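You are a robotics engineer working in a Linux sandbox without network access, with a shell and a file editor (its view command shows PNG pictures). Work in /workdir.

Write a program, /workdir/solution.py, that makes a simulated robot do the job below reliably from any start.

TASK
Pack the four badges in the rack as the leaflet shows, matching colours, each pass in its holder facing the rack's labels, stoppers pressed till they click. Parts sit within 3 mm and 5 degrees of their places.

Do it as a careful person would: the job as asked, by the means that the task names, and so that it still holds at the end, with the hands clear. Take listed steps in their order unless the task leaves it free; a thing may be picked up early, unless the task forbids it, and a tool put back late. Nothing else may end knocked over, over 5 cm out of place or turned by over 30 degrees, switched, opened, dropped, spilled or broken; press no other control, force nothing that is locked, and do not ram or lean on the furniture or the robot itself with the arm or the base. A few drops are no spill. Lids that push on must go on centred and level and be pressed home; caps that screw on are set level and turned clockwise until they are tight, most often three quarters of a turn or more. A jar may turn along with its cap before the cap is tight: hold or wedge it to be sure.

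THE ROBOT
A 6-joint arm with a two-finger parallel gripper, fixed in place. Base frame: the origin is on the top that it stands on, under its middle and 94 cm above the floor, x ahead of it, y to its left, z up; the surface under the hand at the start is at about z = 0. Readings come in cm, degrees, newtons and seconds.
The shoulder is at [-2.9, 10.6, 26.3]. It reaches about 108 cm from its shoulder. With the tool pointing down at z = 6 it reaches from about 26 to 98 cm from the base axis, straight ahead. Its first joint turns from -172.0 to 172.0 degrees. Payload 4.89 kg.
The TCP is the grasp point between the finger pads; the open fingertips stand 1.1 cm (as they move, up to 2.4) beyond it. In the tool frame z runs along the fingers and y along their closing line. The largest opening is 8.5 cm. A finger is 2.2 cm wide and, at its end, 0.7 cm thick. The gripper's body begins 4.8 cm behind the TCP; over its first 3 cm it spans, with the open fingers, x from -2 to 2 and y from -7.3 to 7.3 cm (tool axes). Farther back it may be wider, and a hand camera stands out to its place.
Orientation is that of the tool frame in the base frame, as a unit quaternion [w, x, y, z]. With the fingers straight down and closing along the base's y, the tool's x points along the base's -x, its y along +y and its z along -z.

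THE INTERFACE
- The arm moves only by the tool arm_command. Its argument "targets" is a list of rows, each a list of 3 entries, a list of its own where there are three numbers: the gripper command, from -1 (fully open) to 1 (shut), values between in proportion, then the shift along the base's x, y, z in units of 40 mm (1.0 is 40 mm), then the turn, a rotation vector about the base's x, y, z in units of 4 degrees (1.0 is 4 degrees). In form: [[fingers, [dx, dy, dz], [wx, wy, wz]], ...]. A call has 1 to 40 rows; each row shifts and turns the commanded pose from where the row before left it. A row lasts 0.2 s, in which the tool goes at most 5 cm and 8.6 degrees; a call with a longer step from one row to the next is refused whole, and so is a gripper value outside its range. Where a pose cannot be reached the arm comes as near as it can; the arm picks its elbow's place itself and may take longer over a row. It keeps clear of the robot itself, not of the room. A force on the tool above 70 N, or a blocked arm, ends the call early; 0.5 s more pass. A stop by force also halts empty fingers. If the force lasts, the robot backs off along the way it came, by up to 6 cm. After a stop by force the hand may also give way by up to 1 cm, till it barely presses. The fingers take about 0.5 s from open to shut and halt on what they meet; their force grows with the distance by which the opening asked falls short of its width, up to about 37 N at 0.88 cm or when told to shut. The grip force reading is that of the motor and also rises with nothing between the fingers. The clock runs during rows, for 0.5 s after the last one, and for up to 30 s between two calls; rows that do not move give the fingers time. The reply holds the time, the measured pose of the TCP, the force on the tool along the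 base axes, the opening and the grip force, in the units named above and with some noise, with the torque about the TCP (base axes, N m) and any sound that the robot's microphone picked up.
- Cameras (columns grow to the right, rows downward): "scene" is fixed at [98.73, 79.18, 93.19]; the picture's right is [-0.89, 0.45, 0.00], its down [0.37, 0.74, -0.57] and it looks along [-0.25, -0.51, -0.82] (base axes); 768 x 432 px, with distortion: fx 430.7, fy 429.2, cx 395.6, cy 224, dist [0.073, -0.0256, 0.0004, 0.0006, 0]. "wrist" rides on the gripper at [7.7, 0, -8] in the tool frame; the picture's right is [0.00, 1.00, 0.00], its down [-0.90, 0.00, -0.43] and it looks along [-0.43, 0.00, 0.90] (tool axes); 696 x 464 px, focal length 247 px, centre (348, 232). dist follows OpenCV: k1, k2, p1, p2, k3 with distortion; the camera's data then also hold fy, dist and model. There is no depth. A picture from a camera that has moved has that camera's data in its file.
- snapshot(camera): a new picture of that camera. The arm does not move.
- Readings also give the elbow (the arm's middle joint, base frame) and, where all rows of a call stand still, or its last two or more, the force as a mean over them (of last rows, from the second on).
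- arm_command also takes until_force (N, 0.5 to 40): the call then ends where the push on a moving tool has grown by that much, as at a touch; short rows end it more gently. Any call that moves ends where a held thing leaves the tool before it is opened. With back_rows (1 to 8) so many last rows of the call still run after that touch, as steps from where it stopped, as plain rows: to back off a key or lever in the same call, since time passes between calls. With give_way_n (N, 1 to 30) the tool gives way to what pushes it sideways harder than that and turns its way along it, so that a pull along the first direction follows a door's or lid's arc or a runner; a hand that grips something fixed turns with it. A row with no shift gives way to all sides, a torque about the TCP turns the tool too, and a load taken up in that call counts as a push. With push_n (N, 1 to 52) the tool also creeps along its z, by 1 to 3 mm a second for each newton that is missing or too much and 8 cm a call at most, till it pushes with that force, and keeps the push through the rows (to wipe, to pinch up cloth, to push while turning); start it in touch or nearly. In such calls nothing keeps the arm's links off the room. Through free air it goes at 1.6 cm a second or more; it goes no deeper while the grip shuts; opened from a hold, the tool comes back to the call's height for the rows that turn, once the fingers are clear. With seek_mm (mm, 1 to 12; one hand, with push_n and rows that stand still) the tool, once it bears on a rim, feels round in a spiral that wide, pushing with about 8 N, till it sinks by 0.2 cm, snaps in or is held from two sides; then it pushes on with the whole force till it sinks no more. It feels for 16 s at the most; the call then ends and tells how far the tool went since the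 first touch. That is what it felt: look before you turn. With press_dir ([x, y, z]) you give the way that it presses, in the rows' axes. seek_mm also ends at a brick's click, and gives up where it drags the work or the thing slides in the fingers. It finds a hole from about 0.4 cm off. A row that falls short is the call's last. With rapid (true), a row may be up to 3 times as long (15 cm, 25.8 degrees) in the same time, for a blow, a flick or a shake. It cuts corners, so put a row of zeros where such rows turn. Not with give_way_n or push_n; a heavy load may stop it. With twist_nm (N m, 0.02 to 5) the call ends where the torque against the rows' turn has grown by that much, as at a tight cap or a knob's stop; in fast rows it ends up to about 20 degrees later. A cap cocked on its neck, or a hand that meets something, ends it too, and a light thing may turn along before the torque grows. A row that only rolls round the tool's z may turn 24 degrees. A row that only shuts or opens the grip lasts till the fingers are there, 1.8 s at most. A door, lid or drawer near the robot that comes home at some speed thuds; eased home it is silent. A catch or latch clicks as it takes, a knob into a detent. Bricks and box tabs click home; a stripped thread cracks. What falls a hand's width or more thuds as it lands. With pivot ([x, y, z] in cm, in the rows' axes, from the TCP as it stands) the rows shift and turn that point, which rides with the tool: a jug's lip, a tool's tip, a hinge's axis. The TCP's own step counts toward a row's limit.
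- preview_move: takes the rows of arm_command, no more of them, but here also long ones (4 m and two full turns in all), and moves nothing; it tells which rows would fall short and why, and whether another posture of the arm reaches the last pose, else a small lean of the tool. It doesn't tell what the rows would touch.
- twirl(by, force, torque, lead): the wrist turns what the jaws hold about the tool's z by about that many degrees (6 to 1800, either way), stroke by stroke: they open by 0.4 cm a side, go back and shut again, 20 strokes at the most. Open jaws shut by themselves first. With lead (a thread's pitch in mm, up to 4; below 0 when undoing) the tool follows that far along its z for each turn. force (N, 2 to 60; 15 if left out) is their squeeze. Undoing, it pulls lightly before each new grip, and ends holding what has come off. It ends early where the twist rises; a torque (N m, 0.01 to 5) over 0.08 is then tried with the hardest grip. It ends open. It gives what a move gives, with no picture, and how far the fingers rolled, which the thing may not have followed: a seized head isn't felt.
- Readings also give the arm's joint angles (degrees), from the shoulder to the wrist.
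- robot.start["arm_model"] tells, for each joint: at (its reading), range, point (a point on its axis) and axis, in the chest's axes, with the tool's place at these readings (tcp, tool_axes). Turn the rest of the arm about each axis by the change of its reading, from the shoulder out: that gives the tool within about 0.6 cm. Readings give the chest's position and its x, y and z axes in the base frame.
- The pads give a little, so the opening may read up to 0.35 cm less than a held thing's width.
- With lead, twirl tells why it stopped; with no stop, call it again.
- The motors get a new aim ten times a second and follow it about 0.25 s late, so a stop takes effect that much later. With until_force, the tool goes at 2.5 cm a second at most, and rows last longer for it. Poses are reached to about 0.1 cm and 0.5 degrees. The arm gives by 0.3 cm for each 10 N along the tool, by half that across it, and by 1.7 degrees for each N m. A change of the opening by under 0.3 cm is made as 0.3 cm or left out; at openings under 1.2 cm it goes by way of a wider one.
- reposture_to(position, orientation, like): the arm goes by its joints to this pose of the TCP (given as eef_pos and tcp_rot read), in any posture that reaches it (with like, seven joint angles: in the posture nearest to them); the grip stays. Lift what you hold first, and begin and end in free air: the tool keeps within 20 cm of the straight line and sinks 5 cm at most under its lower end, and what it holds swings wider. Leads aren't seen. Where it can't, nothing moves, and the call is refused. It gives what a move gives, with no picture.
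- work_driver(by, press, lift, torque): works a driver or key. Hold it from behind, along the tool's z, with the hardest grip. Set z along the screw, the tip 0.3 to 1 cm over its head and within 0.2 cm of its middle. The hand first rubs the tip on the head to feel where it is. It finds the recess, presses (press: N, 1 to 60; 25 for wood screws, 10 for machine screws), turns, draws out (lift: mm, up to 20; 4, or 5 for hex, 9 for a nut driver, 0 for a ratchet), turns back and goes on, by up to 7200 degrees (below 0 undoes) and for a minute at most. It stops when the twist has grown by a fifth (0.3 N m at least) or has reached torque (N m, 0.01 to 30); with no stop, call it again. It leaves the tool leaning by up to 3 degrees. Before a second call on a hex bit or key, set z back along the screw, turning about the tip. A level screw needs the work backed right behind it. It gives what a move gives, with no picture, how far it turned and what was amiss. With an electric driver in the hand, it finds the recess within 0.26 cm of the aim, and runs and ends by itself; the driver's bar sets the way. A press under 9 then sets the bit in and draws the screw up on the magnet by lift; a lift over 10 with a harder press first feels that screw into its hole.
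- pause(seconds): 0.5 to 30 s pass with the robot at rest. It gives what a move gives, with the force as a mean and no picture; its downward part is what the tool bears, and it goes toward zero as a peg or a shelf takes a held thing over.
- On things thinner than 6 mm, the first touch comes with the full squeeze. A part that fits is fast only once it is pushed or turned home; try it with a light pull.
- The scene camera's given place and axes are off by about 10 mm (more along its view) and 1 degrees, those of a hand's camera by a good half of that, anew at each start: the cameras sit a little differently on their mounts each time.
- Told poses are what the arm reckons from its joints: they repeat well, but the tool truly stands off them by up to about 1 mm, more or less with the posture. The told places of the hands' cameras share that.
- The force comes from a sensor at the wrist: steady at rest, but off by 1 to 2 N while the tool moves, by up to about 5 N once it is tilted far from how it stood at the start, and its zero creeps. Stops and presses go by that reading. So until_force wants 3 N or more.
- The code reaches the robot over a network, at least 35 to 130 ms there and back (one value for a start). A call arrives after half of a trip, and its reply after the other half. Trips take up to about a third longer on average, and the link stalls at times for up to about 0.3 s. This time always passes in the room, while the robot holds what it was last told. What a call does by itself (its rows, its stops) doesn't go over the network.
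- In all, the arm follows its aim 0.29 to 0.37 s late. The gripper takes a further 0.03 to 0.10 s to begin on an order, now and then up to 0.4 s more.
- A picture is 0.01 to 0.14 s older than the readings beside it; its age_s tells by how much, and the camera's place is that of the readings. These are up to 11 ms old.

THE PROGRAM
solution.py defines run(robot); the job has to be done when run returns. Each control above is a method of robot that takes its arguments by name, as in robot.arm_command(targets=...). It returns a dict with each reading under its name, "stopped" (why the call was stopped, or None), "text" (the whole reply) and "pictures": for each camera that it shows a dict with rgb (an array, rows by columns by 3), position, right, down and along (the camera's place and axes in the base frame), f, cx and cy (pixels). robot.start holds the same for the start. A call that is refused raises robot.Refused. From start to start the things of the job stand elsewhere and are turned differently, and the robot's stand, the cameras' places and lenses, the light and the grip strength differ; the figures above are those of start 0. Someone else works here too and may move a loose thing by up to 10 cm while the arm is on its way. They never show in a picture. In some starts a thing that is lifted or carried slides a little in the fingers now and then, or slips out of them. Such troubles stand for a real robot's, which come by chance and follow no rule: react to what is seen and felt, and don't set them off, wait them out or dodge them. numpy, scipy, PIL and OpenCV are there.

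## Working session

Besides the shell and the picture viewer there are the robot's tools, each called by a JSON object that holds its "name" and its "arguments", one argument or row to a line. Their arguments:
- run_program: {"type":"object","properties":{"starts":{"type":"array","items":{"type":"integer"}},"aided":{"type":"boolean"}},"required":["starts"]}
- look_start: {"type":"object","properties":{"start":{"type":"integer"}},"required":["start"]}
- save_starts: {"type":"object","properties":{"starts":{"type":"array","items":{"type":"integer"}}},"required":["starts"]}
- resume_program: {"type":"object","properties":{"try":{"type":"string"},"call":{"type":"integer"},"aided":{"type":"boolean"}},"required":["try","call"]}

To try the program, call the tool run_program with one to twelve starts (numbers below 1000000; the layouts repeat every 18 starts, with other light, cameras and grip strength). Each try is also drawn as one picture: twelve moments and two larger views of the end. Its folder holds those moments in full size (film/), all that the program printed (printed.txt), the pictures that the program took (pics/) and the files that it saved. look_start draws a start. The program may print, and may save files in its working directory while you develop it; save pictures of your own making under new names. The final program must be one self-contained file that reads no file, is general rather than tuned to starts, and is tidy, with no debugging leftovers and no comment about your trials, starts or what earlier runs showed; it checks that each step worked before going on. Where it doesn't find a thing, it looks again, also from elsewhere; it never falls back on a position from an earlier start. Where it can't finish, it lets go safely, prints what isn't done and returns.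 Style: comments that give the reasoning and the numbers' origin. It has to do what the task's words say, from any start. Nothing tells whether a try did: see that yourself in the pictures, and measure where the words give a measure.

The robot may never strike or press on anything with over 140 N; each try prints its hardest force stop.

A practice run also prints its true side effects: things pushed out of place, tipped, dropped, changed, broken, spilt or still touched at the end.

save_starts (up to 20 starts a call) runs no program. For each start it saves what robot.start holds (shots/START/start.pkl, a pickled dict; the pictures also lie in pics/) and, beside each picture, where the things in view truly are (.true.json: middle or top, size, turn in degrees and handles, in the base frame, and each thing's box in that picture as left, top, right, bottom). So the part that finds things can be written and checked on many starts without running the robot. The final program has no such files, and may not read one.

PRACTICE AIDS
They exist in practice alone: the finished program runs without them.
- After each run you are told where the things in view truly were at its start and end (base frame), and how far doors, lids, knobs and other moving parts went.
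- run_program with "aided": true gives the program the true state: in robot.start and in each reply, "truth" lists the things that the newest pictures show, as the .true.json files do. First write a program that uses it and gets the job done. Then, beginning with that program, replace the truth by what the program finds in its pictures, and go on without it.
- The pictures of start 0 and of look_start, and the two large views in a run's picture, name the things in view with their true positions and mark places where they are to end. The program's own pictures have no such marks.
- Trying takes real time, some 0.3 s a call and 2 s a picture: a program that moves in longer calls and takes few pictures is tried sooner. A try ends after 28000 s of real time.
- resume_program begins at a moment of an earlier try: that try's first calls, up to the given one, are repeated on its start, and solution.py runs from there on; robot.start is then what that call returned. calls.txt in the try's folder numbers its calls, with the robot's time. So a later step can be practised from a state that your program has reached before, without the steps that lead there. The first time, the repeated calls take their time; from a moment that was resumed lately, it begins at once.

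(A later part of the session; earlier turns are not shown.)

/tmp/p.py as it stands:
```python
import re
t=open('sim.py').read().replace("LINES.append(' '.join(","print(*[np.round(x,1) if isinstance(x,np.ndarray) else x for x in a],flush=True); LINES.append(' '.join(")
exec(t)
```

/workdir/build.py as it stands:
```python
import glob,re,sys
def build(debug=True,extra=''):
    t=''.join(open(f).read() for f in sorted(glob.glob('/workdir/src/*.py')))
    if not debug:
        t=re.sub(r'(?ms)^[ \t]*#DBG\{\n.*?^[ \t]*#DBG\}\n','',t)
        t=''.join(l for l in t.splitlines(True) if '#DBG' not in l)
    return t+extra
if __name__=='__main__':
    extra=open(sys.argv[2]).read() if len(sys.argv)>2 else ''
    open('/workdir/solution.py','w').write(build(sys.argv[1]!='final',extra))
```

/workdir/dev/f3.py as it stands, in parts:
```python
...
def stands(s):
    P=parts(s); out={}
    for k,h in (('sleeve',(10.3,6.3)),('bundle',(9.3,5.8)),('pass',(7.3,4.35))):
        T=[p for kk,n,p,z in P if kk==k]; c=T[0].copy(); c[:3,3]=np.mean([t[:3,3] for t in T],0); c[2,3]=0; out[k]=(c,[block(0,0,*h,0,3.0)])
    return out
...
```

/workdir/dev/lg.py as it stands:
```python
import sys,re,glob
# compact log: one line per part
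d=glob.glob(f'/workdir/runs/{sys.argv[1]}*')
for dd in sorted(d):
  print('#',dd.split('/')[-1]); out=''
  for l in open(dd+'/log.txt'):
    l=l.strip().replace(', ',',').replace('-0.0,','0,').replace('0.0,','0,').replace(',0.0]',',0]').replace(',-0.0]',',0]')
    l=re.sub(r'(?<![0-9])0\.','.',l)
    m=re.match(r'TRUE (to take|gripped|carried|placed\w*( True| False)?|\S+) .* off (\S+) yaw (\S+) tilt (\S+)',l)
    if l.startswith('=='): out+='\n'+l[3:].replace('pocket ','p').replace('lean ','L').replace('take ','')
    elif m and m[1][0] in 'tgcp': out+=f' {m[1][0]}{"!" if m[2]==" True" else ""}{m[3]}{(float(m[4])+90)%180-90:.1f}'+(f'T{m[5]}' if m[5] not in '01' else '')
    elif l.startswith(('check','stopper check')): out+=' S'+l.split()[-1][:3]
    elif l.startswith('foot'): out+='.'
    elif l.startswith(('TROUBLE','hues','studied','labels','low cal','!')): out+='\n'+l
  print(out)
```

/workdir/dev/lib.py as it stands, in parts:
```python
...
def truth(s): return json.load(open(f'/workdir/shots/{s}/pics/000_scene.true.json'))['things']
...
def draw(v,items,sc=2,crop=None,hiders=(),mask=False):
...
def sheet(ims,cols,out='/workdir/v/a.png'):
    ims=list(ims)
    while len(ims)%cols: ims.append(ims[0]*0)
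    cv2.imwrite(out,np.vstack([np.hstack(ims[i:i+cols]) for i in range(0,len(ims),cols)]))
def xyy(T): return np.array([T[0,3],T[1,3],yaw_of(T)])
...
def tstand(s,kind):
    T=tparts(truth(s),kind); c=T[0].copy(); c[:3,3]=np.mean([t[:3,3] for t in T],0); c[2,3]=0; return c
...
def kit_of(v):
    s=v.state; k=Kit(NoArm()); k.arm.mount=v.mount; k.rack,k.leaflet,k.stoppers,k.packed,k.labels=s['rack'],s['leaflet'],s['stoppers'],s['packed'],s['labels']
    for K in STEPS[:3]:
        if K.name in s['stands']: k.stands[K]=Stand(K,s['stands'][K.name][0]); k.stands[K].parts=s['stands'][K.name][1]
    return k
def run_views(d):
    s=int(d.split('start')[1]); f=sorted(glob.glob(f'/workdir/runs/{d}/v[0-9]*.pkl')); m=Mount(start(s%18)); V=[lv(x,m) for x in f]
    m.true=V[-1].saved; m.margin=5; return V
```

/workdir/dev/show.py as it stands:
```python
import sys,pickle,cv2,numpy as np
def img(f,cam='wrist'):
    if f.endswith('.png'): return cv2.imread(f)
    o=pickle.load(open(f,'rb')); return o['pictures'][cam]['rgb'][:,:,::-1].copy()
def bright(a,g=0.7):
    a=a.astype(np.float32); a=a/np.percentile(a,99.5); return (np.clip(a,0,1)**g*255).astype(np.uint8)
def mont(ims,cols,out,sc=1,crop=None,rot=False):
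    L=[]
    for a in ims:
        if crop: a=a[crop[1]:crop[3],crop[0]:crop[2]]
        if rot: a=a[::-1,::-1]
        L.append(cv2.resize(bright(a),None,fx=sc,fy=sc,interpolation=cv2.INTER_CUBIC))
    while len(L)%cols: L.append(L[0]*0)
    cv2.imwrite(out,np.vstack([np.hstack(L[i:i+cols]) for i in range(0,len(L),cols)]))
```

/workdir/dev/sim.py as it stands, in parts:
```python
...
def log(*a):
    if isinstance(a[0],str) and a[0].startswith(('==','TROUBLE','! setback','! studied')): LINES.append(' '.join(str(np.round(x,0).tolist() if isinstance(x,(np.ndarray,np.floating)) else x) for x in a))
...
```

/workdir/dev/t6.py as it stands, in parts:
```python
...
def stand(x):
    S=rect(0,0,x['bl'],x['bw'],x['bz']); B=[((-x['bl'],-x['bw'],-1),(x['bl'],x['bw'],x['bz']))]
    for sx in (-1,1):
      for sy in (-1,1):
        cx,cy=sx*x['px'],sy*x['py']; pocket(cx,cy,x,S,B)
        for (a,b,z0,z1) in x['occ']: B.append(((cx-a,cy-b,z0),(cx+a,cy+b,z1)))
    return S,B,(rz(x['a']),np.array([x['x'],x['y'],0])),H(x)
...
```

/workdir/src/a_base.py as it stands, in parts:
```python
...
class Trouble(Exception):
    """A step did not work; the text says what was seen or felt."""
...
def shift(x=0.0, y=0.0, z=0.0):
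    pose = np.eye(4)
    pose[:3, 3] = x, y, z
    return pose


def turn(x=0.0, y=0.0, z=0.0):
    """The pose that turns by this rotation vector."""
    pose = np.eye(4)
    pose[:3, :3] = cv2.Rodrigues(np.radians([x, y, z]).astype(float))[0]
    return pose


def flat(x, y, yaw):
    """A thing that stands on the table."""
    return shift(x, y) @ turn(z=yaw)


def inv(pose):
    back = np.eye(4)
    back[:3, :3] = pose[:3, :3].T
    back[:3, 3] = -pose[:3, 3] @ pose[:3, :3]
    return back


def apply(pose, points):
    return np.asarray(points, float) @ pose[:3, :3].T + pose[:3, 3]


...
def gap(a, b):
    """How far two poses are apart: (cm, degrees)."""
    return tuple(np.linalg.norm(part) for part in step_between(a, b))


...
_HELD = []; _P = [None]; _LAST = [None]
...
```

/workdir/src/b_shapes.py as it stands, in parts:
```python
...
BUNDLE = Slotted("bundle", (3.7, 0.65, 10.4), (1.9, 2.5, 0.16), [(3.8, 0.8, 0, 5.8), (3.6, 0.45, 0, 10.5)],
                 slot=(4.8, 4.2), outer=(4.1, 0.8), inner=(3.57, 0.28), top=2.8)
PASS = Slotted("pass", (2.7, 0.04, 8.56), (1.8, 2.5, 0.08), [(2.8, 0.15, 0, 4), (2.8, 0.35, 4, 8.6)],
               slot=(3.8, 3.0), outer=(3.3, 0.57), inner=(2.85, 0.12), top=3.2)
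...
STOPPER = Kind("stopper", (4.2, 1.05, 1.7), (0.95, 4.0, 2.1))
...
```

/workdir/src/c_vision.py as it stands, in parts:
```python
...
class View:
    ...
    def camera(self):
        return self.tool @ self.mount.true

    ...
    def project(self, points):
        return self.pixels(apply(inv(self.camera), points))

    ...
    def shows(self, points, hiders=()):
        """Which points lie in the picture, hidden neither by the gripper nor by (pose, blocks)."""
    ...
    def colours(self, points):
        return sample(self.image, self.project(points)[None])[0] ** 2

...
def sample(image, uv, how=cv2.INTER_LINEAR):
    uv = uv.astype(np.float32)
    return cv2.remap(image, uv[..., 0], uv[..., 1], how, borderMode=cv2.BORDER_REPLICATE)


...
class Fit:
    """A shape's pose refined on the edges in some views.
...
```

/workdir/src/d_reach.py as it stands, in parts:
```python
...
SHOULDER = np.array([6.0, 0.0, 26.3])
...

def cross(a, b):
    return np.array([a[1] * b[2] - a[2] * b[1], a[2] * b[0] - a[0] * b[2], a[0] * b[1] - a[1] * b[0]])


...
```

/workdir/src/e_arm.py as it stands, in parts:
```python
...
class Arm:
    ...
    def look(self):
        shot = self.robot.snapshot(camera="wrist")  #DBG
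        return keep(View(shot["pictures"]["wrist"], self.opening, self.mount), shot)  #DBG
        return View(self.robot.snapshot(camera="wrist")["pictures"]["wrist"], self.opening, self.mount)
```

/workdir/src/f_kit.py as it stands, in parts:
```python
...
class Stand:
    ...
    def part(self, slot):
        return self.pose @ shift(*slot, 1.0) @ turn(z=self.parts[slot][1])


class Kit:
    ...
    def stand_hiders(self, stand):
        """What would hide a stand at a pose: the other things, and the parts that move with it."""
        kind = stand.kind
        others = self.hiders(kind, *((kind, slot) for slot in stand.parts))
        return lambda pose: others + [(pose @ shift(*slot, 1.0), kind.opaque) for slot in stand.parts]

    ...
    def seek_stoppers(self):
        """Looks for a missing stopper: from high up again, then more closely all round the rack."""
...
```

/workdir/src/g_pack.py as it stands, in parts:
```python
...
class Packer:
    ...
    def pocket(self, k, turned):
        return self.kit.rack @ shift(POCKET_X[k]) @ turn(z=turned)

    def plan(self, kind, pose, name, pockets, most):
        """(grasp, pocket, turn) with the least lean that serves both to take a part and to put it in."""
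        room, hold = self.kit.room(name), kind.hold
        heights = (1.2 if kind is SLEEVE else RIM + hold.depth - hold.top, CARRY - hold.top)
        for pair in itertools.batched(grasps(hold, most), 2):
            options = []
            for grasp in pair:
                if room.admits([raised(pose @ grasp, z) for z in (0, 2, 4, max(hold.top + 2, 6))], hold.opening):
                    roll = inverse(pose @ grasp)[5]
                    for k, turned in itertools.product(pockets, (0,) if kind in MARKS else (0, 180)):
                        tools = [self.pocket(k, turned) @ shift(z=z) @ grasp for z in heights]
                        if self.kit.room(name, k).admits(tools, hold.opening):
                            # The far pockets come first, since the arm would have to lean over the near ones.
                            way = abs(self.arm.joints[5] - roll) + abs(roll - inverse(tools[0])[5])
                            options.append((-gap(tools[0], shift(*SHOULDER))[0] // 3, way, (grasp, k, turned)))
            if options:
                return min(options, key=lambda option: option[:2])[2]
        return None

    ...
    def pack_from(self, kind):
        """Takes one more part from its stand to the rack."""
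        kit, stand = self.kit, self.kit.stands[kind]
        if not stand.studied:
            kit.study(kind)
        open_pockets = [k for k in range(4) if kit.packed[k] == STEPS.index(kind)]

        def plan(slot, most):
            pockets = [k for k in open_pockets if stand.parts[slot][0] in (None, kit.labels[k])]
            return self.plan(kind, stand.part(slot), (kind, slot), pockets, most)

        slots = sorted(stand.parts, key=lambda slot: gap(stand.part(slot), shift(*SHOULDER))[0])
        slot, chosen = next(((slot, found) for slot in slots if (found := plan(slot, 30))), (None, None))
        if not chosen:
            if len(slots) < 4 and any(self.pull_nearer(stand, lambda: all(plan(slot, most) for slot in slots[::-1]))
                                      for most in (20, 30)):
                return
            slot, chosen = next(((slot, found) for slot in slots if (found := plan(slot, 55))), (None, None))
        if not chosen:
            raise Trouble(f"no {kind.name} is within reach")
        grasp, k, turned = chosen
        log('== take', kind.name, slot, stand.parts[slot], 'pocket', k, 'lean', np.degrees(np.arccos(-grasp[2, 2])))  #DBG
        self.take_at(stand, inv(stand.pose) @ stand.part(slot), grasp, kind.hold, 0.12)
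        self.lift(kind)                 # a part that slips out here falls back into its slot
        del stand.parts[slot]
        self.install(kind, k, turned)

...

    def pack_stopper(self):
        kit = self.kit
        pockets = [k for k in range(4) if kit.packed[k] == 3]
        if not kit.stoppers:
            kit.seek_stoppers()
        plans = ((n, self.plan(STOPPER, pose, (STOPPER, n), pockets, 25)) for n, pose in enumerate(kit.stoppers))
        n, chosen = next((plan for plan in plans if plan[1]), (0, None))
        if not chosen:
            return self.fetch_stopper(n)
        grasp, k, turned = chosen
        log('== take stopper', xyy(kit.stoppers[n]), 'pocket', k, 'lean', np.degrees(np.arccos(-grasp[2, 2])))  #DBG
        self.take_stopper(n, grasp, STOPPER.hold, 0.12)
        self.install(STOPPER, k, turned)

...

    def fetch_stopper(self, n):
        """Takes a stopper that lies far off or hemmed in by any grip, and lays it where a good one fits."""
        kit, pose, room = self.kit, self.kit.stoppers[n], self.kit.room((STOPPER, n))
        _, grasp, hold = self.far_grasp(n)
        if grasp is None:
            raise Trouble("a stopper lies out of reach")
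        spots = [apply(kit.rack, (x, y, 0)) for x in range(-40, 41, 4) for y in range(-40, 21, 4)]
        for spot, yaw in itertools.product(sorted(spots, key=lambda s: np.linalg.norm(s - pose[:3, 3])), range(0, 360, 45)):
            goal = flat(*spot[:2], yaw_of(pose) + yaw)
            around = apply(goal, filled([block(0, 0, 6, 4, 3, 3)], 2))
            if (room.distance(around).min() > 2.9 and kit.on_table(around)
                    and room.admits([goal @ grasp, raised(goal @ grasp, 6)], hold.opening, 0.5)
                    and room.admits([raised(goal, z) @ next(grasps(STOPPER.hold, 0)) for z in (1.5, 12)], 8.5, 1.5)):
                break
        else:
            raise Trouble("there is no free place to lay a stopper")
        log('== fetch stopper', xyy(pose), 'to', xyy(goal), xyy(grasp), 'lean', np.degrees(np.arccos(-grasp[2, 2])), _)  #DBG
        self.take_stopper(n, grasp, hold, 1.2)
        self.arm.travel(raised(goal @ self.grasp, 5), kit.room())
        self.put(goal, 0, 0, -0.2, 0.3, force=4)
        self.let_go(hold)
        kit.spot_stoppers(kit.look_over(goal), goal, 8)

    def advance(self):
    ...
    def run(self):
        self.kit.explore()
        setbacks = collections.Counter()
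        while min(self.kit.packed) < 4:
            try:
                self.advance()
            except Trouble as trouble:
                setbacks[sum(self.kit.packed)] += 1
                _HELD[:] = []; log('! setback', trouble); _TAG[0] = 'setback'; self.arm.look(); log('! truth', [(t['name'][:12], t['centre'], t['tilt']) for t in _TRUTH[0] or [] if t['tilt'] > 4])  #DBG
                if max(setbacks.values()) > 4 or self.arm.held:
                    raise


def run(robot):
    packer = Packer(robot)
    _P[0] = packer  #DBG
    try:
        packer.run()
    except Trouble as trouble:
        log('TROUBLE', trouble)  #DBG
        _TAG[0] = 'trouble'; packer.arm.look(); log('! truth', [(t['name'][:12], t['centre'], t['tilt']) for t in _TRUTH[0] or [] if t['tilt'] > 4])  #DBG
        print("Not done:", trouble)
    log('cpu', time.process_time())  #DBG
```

View /workdir/v/a.png

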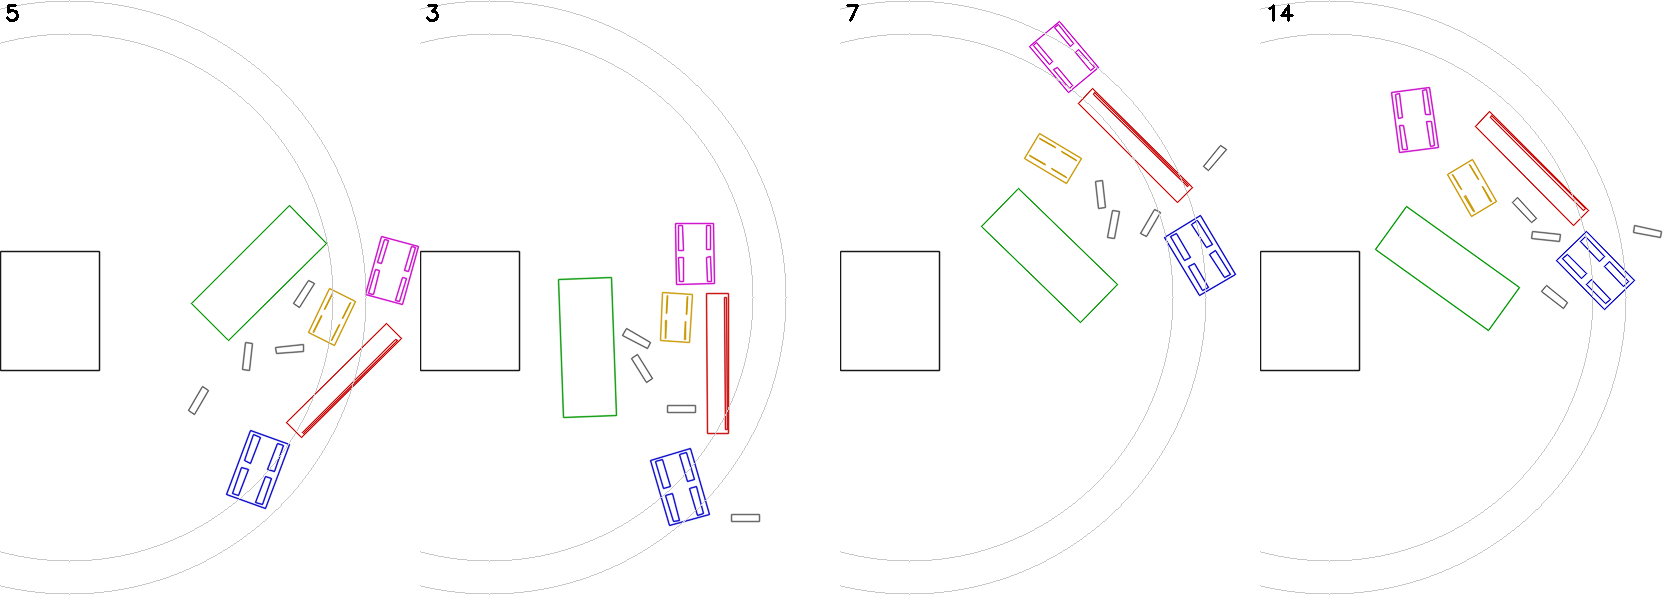

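```bash
cd /workdir/dev; cp /tmp/p.py p.py; python p.py 5 2>&1 | cut -c1-130 | grep -v "site-packag\|nix/store" | head -24
```

```text
== take sleeve (-5.3, -3.8) (None, 0) pocket 1 lean 0.0
! studied rack [0. 0. 0.] 1 2
== take sleeve (5.3, -3.8) (None, 0) pocket 0 lean 0.0
== take sleeve (-5.3, 3.8) (None, 0) pocket 2 lean 4.999999999999992
== take sleeve (5.3, 3.8) (None, 0) pocket 3 lean 25.000000000000004
== take bundle (4.8, -4.2) ('orange', 0) pocket 0 lean 29.999999999999993
== slide bundle [  0.7  -1.9 -60. ] (4.8, -4.2) lean 14.999999999999996
== take bundle (4.8, 4.2) ('black', 0) pocket 1 lean 10.000000000000012
== take bundle (-4.8, -4.2) ('blue', 0) pocket 2 lean 25.000000000000004
== take bundle (-4.8, 4.2) ('green', 0) pocket 3 lean 29.999999999999993
== slide bundle [-2.   0.3 60. ] (4.8, -4.2) lean 10.000000000000012
== take pass (3.8, -3.0) ('green', 0) pocket 3 lean 29.999999999999993
== take pass (-3.8, -3.0) ('black', 0) pocket 1 lean 0.0
== take pass (3.8, 3.0) ('blue', 0) pocket 2 lean 10.000000000000012
== take pass (-3.8, 3.0) ('orange', 0) pocket 0 lean 0.0
== take stopper [ 59.8 -17.9 -97. ] pocket 1 lean 0.0
== take stopper [  44.9  -31.2 -121. ] pocket 0 lean 0.0
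== take stopper [77.   1.1 58. ] pocket 2 lean 10.000000000000012
== fetch stopper [ 72.6 -15.7   5. ] to [ 69.3 -16.6   5. ] [  0.   0. 180.] lean 0.0 0.75
== fetch stopper [ 69.3 -16.6   5. ] to [ 69.3 -16.6   5. ] [  0.   0. 180.] lean 0.0 0.75
== fetch stopper [ 69.3 -16.6   5. ] to [ 69.3 -16.6   5. ] [  0.   0. 180.] lean 0.0 0.75
== fetch stopper [ 69.3 -16.6   5. ] to [ 69.3 -16.6   5. ] [  0.   0. 180.] lean 0.0 0.75
== fetch stopper [ 69.3 -16.6   5. ] to [ 69.3 -16.6   5. ] [  0.   0. 180.] lean 0.0 0.75
== fetch stopper [ 69.3 -16.6   5. ] to [ 69.3 -16.6   5. ] [  0.   0. 180.] lean 0.0 0.75
```

```bash
cd /workdir; python - <<'E'
p='src/g_pack.py'; t=open(p).read()
old=t[t.index("    def pack_stopper("):t.index("        grasp, k, turned = chosen\n        log('== take stopper'")]
new='''    def pack_stopper(self):
        """Takes one more stopper to the rack; the farthest pocket, which is the hardest to serve, has first pick."""
        kit = self.kit
        if not kit.stoppers:
            kit.seek_stoppers()
        pockets = sorted((k for k in range(4) if kit.packed[k] == 3), key=lambda k: -reach_of(self.pocket(k, 0)))
        plans = ((n, self.plan(STOPPER, pose, (STOPPER, n), [k], most))
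                 for k in pockets for most in (0, 10, 20, 35) for n, pose in enumerate(kit.stoppers))
        n, chosen = next((plan for plan in plans if plan[1]), (0, None))
        if not chosen:
            return self.fetch_stopper(n, pockets[0])
'''
t=t.replace(old,new)
t=t.replace("def fetch_stopper(self, n):","def fetch_stopper(self, n, k):").replace("and lays it where a good one fits.","and lays it where pocket k can be served.")
t=t.replace('''for z in (1.5, 12)], 8.5, 1.5)):''','''for z in (1.5, 12)], 8.5, 1.5)
                    and self.plan(STOPPER, goal, (STOPPER, n), [k], 35)):''')
t=t.replace("-gap(tools[0], shift(*SHOULDER))[0] // 3","-reach_of(tools[0]) // 3").replace("gap(stand.part(slot), shift(*SHOULDER))[0]","reach_of(stand.part(slot))")
old=t[t.index("        setbacks = collections.Counter()"):t.index("\n\ndef run(robot)")]
new='''        tries = collections.Counter()
        while min(self.kit.packed) < 4:
            tries[sum(self.kit.packed)] += 1
            if max(tries.values()) > 8:
                raise Trouble("too many tries at one part")
            try:
                self.advance()
            except Trouble as trouble:
                _HELD[:] = []; log('! setback', trouble); _TAG[0] = 'setback'; self.arm.look(); log('! truth', [(t['name'][:12], t['centre'], t['tilt']) for t in _TRUTH[0] or [] if t['tilt'] > 4])  #DBG
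                if self.arm.held:
                    raise
                print("Setback:", trouble)
'''
t=t.replace(old,new)
open(p,'w').write(t)
p='src/d_reach.py'; t=open(p).read()
t=t.replace('''def cross(a, b):''','''def reach_of(pose):
    return np.linalg.norm(pose[:3, 3] - SHOULDER)


def cross(a, b):''')
open(p,'w').write(t)
E
cd dev; for n in 5 9 12 3 7 14; do python sim.py $n 2>&1 | tr '|' '\n' | grep -i "stopper\|TROUBLE\|error" | tr '\n' '|'; echo; done; cd ..; python build.py dbg
```

```text
stopper [60,-18,-97] p3 L30|stopper [45,-31,-121] p2 L10|
stopper [76,2,29] p3 L5|
stopper [22,12,-149] p0 L25|
fetch stopper [83,-67,1] to [63,-36,91] [-5,1,-30] L40 -1|
fetch stopper [98,42,-130] to [77,26,-40] [3,-0,165] L25 1|
fetch stopper [102,20,-11] to [67,22,124] [-5,-1,30] L35 0|
```

{"name": "run_program", "arguments": {
  "starts": [7],
  "aided": true
}}

```text
start 7: the program ran to its end; ended at 907 s after 435 calls; force stops 0; side effects: none; picture: runs/027_start7/film.png
truly, at the start (base frame, cm): clear badge sleeve middle [100.0, 10.1, 6.8], turned 121.0 degrees; orange lanyard bundle middle [52.5, 66.6, 6.2], turned 130.0 degrees; visitor pass middle [47.7, 46.7, 5.3], turned 149.0 degrees; clear badge sleeve middle [94.5, 19.2, 6.8], turned 121.0 degrees; black lanyard bundle middle [59.0, 71.9, 6.2], turned 130.0 degrees; staff pass middle [44.6, 41.5, 5.3], turned 149.0 degrees; clear badge sleeve middle [93.5, 6.2, 6.8], turned 121.0 degrees; blue lanyard bundle middle [46.4, 74.0, 6.2], turned 130.0 degrees; contractor pass middle [54.2, 42.8, 5.3], turned 149.0 degrees; clear badge sleeve middle [88.0, 15.3, 6.8], turned 121.0 degrees; green lanyard bundle middle [52.8, 79.3, 6.2], turned 130.0 degrees; press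 pass middle [51.3, 37.9, 5.3], turned 149.0 degrees; sleeve stopper middle [67.7, 22.2, 0.9], turned 81.0 degrees; sleeve stopper middle [63.7, 31.2, 0.9], turned -84.0 degrees; sleeve stopper middle [78.9, 22.5, 0.9], turned -120.0 degrees; sleeve stopper middle [98.4, 42.3, 0.9], turned 50.0 degrees
truly, at the end (base frame, cm): clear badge sleeve middle [63.3, 57.1, 7.0], turned 135.0 degrees; orange lanyard bundle middle [85.4, 35.1, 6.7], turned 135.0 degrees; visitor pass middle [85.3, 35.1, 6.2], turned 135.0 degrees; clear badge sleeve middle [70.7, 49.7, 7.0], turned 135.0 degrees; black lanyard bundle middle [78.0, 42.4, 6.7], turned 135.0 degrees; staff pass middle [78.1, 42.4, 6.2], turned 135.0 degrees; clear badge sleeve middle [78.1, 42.3, 7.0], turned 135.0 degrees; blue lanyard bundle middle [70.7, 49.7, 6.7], turned 135.0 degrees; contractor pass middle [70.7, 49.6, 6.2], turned -45.0 degrees; clear badge sleeve middle [85.4, 35.0, 7.0], turned 135.0 degrees; green lanyard bundle middle [63.2, 57.1, 6.7], turned 135.0 degrees; press pass middle [63.2, 57.1, 6.2], turned 135.0 degrees; sleeve stopper middle [85.4, 35.0, 13.1], turned 135.0 degrees; sleeve stopper middle [78.1, 42.3, 13.1], turned -45.0 degrees; sleeve stopper middle [70.7, 49.7, 13.1], turned -45.0 degrees; sleeve stopper middle [63.3, 57.1, 13.1], turned 135.0 degrees
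Setback: a stopper is not where it was
Setback: a stopper is not where it was
```

```bash
cd /workdir; python dev/lg.py 027 | cut -c1-220 | tail -n +12; grep -A30 "studied pass" runs/027_start7/log.txt | grep mark | sed 's/, /,/g; s/  mark //' | tr '\n' ';'
```

```text
slide sleeve [-1.2,-1.57,-14.43] (-5.3,3.8) L.0 S.89
! slid [.06,0,.54] None
studied bundle [52.53,72.98,129.76] .91
hues [[.08,-.07,-1.61],[.46,-.29,-.74],[-.42,-.4,-1.33],[-.19,.33,-.85]] votes [-2.04,-3.02,-2.0,-2.27]
bundle (-4.8,4.2) ('orange',180) p0 L.0 S.84 t[.12,.11,0]0.3 g[.12,.11,0]-0.4 S.71 c[.13,.12,.05]0.0... p[-.13,-.01,0]0.0
bundle (4.8,4.2) ('blue',180) p2 L.0 S.59 t[.13,.13,0]0.2 g[.13,.12,0]0.1 S.76 c[.12,.08,-.02]0.0... p[-.13,.04,0]0.0
bundle (-4.8,-4.2) ('black',180) p1 L10.0 S.9 t[.17,.03,0]0.3 g[.09,.13,0]0.1 S.73 c[.1,.19,.05]0.1... p[-.11,-.04,0]0.0
bundle (4.8,-4.2) ('green',180) p3 L25.0 S.95 t[.14,.01,0]0.3 g[.12,.13,0]0.2 S.17 c[.06,.15,-.01]0.1
! studied rack [.04,0,-.01] .77 2... p[.36,.03,0]0.0
studied pass [49.62,42.67,149.42] .59
hues [[-.19,.25,-.26],[-.82,-.69,-1.19],[.5,-1.02,-.63],[.15,-.23,-1.05]] votes [1.74,-2.92,-.31,-.55]
pass (3.8,3.0) ('black',180) p1 L.0 S.43
studied pass [49.43,42.31,149.31] .86 t[.06,-.16,.02]-0.3T2 g[.05,.01,.02]-0.3 S.65 c[.03,-.02,.03]0.0.......
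! wig 0 [.4,-.2,0] [.15,-.02,7.0] [.01,-.02,6.7] [.08,.05,10.6].
! wig .2 [0,-.1,.1] [.15,-.02,7.0] [.15,-.02,6.7] [.22,.05,10.5].
! wig .4 [.1,0,.2] [.15,-.02,7.0] [.36,.05,6.7] [.43,-.02,10.5].
! wig 0 [.6,-.1,-.6] [.15,-.02,7.0] [.15,-.02,6.7] [.08,.05,10.6].
! wig -.2 [.4,-.5,-.1] [.15,-.02,7.0] [-.06,.05,6.7] [-.21,.05,10.6].
! wig -.4 [.5,-.4,.1] [.15,-.02,7.0] [-.21,.05,6.7] [-.28,-.02,10.6].
! wig 0 [-.2,0,-.4] [.15,-.02,7.0] [-.06,.05,6.7] [.08,.05,10.6] p[.08,.05,.02]0.0
pass (-3.8,3.0) ('green',180) p3 L.0 S.78 t[.12,.21,.02]-0.2T2 g[.13,-.01,.02]0.0 S.73 c[.13,-.03,.01]0.0.......
! wig 0 [.4,0,-.3] [.16,.06,7.0] [.23,-.01,6.7] [.16,-.08,10.6].
! wig .2 [.5,.1,-.5] [.16,.06,7.0] [.23,-.01,6.7] [.37,-.01,10.6].
! wig .4 [.2,-.2,.2] [.16,.06,7.0] [.37,-.01,6.7] [.51,-.01,10.6].
! wig 0 [.3,-.5,-.2] [.16,.06,7.0] [.3,.06,6.7] [.23,-.01,10.6].
! wig -.2 [.4,-.3,-.3] [.16,.06,7.0] [.09,-.01,6.7] [-.05,-.01,10.6].
! wig -.4 [.4,-.6,-.6] [.16,.06,7.0] [-.12,.06,6.7] [-.27,.06,10.6].
! wig 0 [.1,-.3,-.1] [.16,.06,7.0] [.02,.06,6.7] [.16,.06,10.6] p[.09,-.01,.02]0.0
pass (3.8,-3.0) ('orange',180) p0 L.0 S.61 t[.04,-.15,.02]-0.1T2 g[.07,-.05,.02]-0.1 S.71 c[.18,-.06,-.01]-0.3.......
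! wig 0 [0,-.3,-.1] [.15,.02,7.0] [.15,.02,6.7] [.15,.02,10.6].
! wig .2 [.1,.2,-.2] [.15,.02,7.0] [.15,.02,6.7] [.29,.02,10.6].
! wig .4 [0,.5,-.3] [.22,-.05,7.0] [.44,.02,6.7] [.58,.02,10.6].
! wig 0 [.1,-.2,-.7] [.22,-.05,7.0] [.29,.02,6.7] [.15,.02,10.6].
! wig -.2 [.2,-.4,-.2] [.22,-.05,7.0] [.08,-.05,6.7] [.01,.02,10.6].
! wig -.4 [.3,-.5,-.6] [.15,.02,7.0] [-.13,.02,6.7] [-.27,.02,10.6].
! wig 0 [-.3,-.1,-.2] [.15,.02,7.0] [.01,.02,6.7] [.15,.02,10.6] p[.01,.02,.02]0.0
pass (-3.8,-3.0) ('blue',0) p2 L.0 S.78 t[-.14,.19,.02]0.0T2 g[-.04,.06,.02]0.2 S.56 c[.03,-.04,.07]0.0.......
! wig 0 [0,-.1,.3] [.01,.01,7.0] [.01,.01,6.7] [.15,0,10.5].
! wig .2 [-.3,-.1,0] [.01,.01,7.0] [.15,0,6.7] [.29,0,10.5].
! wig .4 [-.4,0,.3] [.15,0,7.0] [.36,-.07,6.7] [.43,0,10.5].
! wig 0 [.3,-.3,-.1] [.15,0,7.0] [.22,-.07,6.7] [.15,0,10.5].
! wig -.2 [.1,-.3,-.2] [.15,0,7.0] [.08,-.07,6.7] [.01,.01,10.5].
! wig -.4 [.1,-.5,.1] [.15,0,7.0] [-.2,-.07,6.7] [-.27,.01,10.5].
! wig 0 [-.5,-.4,-.1] [.15,0,7.0] [.08,-.07,6.7] [.15,0,10.6] p[.15,0,.02]-0.1
stopper [67.65,22.26,80.77] p0 L.0 S.75 t[-.08,-.03,.05]0.3 g[-.08,-.01,.05]0.1 S.56 c[-.21,.1,-.03]0.0.. p![-.11,-.01,.05]0.0
stopper [63.7,31.31,95.54] p1 L.0 S1.0 t[-.12,.03,.05]0.5 g[-.13,0,.05]0.5 S.72 c[-.14,.07,0]0.0.. p![-.21,.01,.05]0.3
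stopper [78.91,22.6,59.59] p2 L.0 S.67 t[-.12,-.01,.05]0.5 g[-.07,-.07,.05]0.5 S.58 c[-.18,.05,.04]0.5.. p![-.15,-.02,.05]0.1
fetch stopper [98.37,42.44,50.05] to [77.04,26.3,50.05] [-4.3,.21,-15.0] L20.0 .6 S.5
! setback a stopper is not where it was
! truth []
fetch stopper [98.37,42.42,50.02] to [77.04,26.3,50.02] [-4.3,.21,-15.0] L20.0 .6 S.5
! setback a stopper is not where it was
! truth []
fetch stopper [98.36,42.41,49.89] to [77.04,26.3,139.89] [-2.98,.26,-15.0] L25.0 .61 S.79 t[-.04,-.1,.05]0.0 g[-.22,-.63,.05]-14.9T2.
stopper [77.48,26.57,125.2] p3 L.0 S.95 t[-.11,.02,.05]-0.1 g[-.11,0,.05]0.0 S.71 c[-.11,.02,.04]0.0.. p![-.11,-.04,.05]0.0
(-3.8,-3.0) 1 0.1899999976158142;(-3.8,-3.0) 1 0.9200000166893005;(-3.8,-3.0) -1 0.15000000596046448;(-3.8,-3.0) -1 0.7300000190734863;(-3.8,-3.0) -1 0.10000000149011612;(-3.8,-3.0) -1 0.009999999776482582;(-3.8,3.0) 1 0.019999999552965164;(-3.8,3.0) -1 2.319999933242798;(-3.8,3.0) -1 1.75;(3.8,-3.0) 1 0.800000011920929;(3.8,-3.0) 1 1.690000057220459;(3.8,-3.0) -1 0.25;(3.8,-3.0) -1 0.5699999928474426;(3.8,-3.0) -1 0.17000000178813934;(3.8,-3.0) -1 2.130000114440918;(3.8,-3.0) -1 3.1600000858306885;(3.8,3.0) 1 0.9399999976158142;(3.8,3.0) -1 2.7699999809265137;(3.8,3.0) -1 1.659999966621399;(3.8,3.0) -1 0.2800000011920929;(3.8,3.0) -1 0.18000000715255737;
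```

```bash
cd /workdir/dev; cat > s10.py <<'E'
from lib import *
import os; os.chdir('/tmp')
print([ (n,len({round(t['yaw']) for t in truth(n) if 'pass' in t['name']}),len({round(t['yaw']) for t in truth(n) if 'bundle' in t['name']})) for n in range(18)])
V=run_views('027_start7'); N=[n for n,v in enumerate(V) if v.tag=='study pass']; print(N)
k=kit_of(V[N[0]]); s=k.stands[PASS]; T=tstand(7,'pass'); print(xyy(s.pose),xyy(T))
H=k.stand_hiders(s)
for P in (flat(49.62,42.67,149.42),flat(49.43,42.31,149.31)):
    f=Fit([V[n] for n in N[:2]],PASS.stand,P,hiders=H(P)); print(xyy(f.pose),f.support,sum(len(m.points) for m in f.matches))
ims=[]
for n in N:
    u=V[n].project(apply(T,(0,0,4))).round(); ims.append(draw(V[n],[(PASS.stand,flat(49.43,42.31,149.31))],2,(u[0]-110,u[1]-100,u[0]+110,u[1]+100),H(P)))
sheet(ims,2)
E
python s10.py
```

```text
[(0, 1, 1), (1, 1, 1), (2, 1, 1), (3, 1, 1), (4, 1, 1), (5, 1, 1), (6, 1, 1), (7, 1, 1), (8, 1, 1), (9, 1, 1), (10, 1, 1), (11, 1, 1), (12, 1, 1), (13, 1, 1), (14, 1, 1), (15, 1, 1), (16, 1, 1), (17, 1, 1)]
[55, 56, 58, 59]
[ 49.77  42.61 152.  ] [ 49.45  42.23 -31.  ]
[ 49.62  42.67 149.4 ] 0.549294697154652 283
[ 49.39  42.29 149.41] 0.8355502041903409 282
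```

View /workdir/v/a.png

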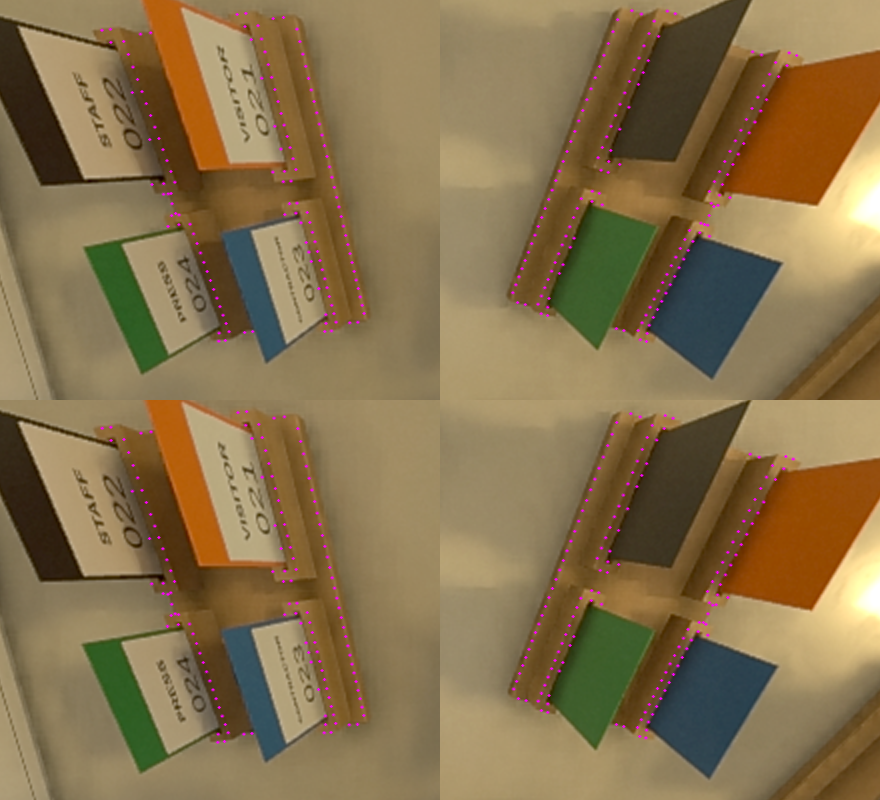

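```bash
cd /workdir/dev; cat > s11.py <<'E'
from lib import *
import os; os.chdir('/tmp')
rows=[]
for run,kind in (('027_start7',BUNDLE),('022_start0',BUNDLE),('020_start1',BUNDLE),('027_start7',PASS)):
    V=run_views(run); N=[n for n,v in enumerate(V) if v.tag=='study '+kind.name][:2]; T=tstand(int(run.split('start')[1]),kind.name)
    ims=[]
    for n in N:
        v=V[n]; front=np.sign(apply(inv(T),v.camera[:3,3])[1])
        for sl in kind.slots:
            z,x=np.mgrid[11:0:-.06,4.5:-4.5:-.075]; P=apply(T@shift(*sl,1)@turn(z=90-90*front),np.dstack([x,0*x+.1,z]))
            im=sample(bright(v.rgb[:,:,::-1]),v.project(P)).copy()
            for h in range(1,11): im[int((11-h)/.06),:3+4*(h%5==0)]=(255,0,255)
            ims.append(im)
    while len(ims)<8: ims.append(ims[0]*0)
    rows+=ims
sheet(rows,8)
E
python s11.py
```

```text
(no output)
```

View /workdir/v/a.png

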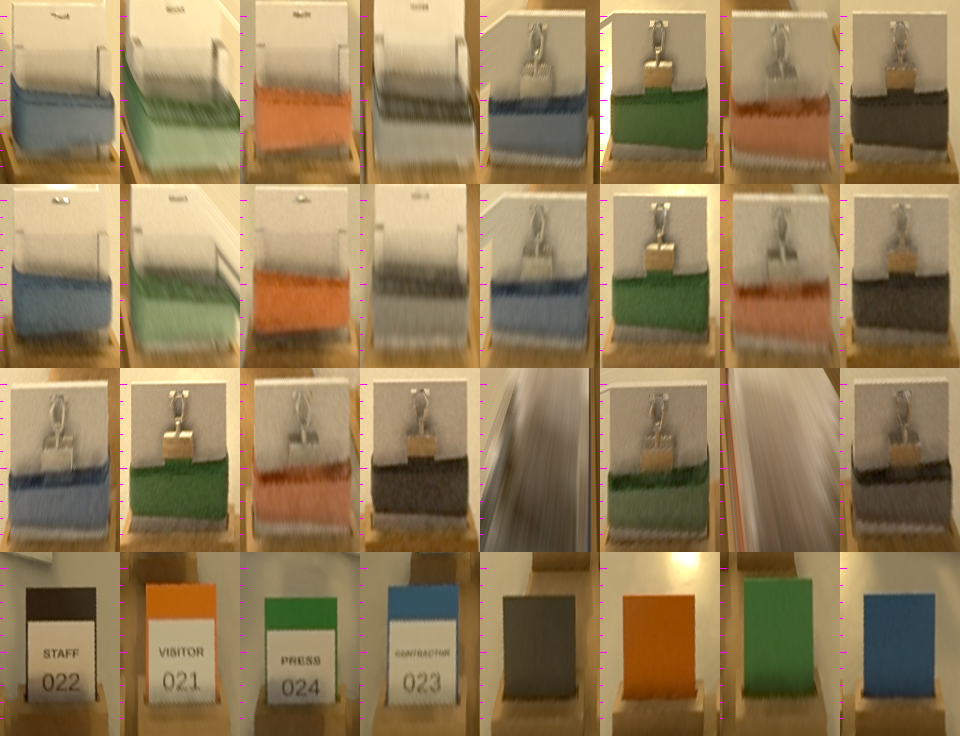

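```bash
cd /workdir/dev; cat > s12.py <<'E'
from lib import *
import os; os.chdir('/tmp')
def lines(hx,y,z0,z1):
    z,x=np.meshgrid(np.linspace(z0,z1,12),np.linspace(-hx,hx,12),indexing='ij'); return np.dstack([x,0*x+y,z])
F={BUNDLE:lines(1.4,.2,6.6,8.6),PASS:lines(1.8,0,4.7,7.7).transpose(1,0,2)}
R=collections.defaultdict(list)
for run in ('019_start4','020_start1','020_start6','021_start0','022_start0','023_start7','027_start7'):
    V=run_views(run); n0=int(run.split('start')[1])
    for kind in (BUNDLE,PASS):
        T=tstand(n0,kind.name); S=[v for v in V if v.tag=='study '+kind.name][:2]
        for v in S+V[:15]:
            for sl in kind.slots:
                H=[(T@shift(*o,1),kind.opaque) for o in kind.slots if o!=sl]
                for front in (1,-1):
                  for dx,dy in ((0,0),(0,.3),(0,-.3),(.3,0)):
                    face=T@shift(sl[0]+dx,sl[1]+dy,1)@turn(z=90-90*front); P=apply(face,F[kind]).reshape(-1,3)
                    sight=v.camera[:3,3]-P.mean(0); d=np.linalg.norm(sight); c=sight@face[:3,1]/d
                    if c>.15 and v.shows(P,H).mean()>.95:
                        val=np.log(v.colours(P)).reshape(12,12,3).std(1).mean()
                        R[kind.name,'study' if v in S else 'far',('<.25','<.35','>.35')[(c>.25)*1+(c>.35)],front].append(val)
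for k in sorted(R): print(k,len(R[k]),np.percentile(R[k],[0,5,50,95,100]).round(3).tolist())
E
python s12.py
```

```text
('bundle', 'far', '<.25', -1) 15 [0.053, 0.055, 0.115, 0.209, 0.226]
('bundle', 'far', '<.25', 1) 39 [0.024, 0.029, 0.05, 0.089, 0.094]
('bundle', 'far', '<.35', -1) 20 [0.084, 0.098, 0.139, 0.168, 0.169]
('bundle', 'far', '<.35', 1) 17 [0.013, 0.013, 0.021, 0.043, 0.076]
('bundle', 'far', '>.35', -1) 204 [0.032, 0.057, 0.099, 0.185, 0.263]
('bundle', 'far', '>.35', 1) 76 [0.011, 0.012, 0.02, 0.039, 0.043]
('bundle', 'study', '<.25', 1) 9 [0.013, 0.013, 0.027, 0.073, 0.075]
('bundle', 'study', '<.35', 1) 14 [0.016, 0.017, 0.039, 0.06, 0.081]
('bundle', 'study', '>.35', -1) 112 [0.111, 0.127, 0.165, 0.222, 0.23]
('bundle', 'study', '>.35', 1) 69 [0.011, 0.012, 0.02, 0.035, 0.056]
('pass', 'far', '<.25', -1) 65 [0.015, 0.023, 0.072, 0.247, 0.294]
('pass', 'far', '<.25', 1) 56 [0.04, 0.069, 0.169, 0.264, 0.282]
('pass', 'far', '<.35', -1) 44 [0.035, 0.04, 0.073, 0.289, 0.37]
('pass', 'far', '<.35', 1) 69 [0.082, 0.127, 0.367, 0.613, 0.705]
('pass', 'far', '>.35', -1) 136 [0.024, 0.026, 0.051, 0.227, 0.717]
('pass', 'far', '>.35', 1) 327 [0.083, 0.297, 0.454, 0.737, 0.892]
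('pass', 'study', '>.35', -1) 64 [0.015, 0.016, 0.034, 0.071, 0.192]
('pass', 'study', '>.35', 1) 64 [0.197, 0.27, 0.524, 0.862, 0.943]
```

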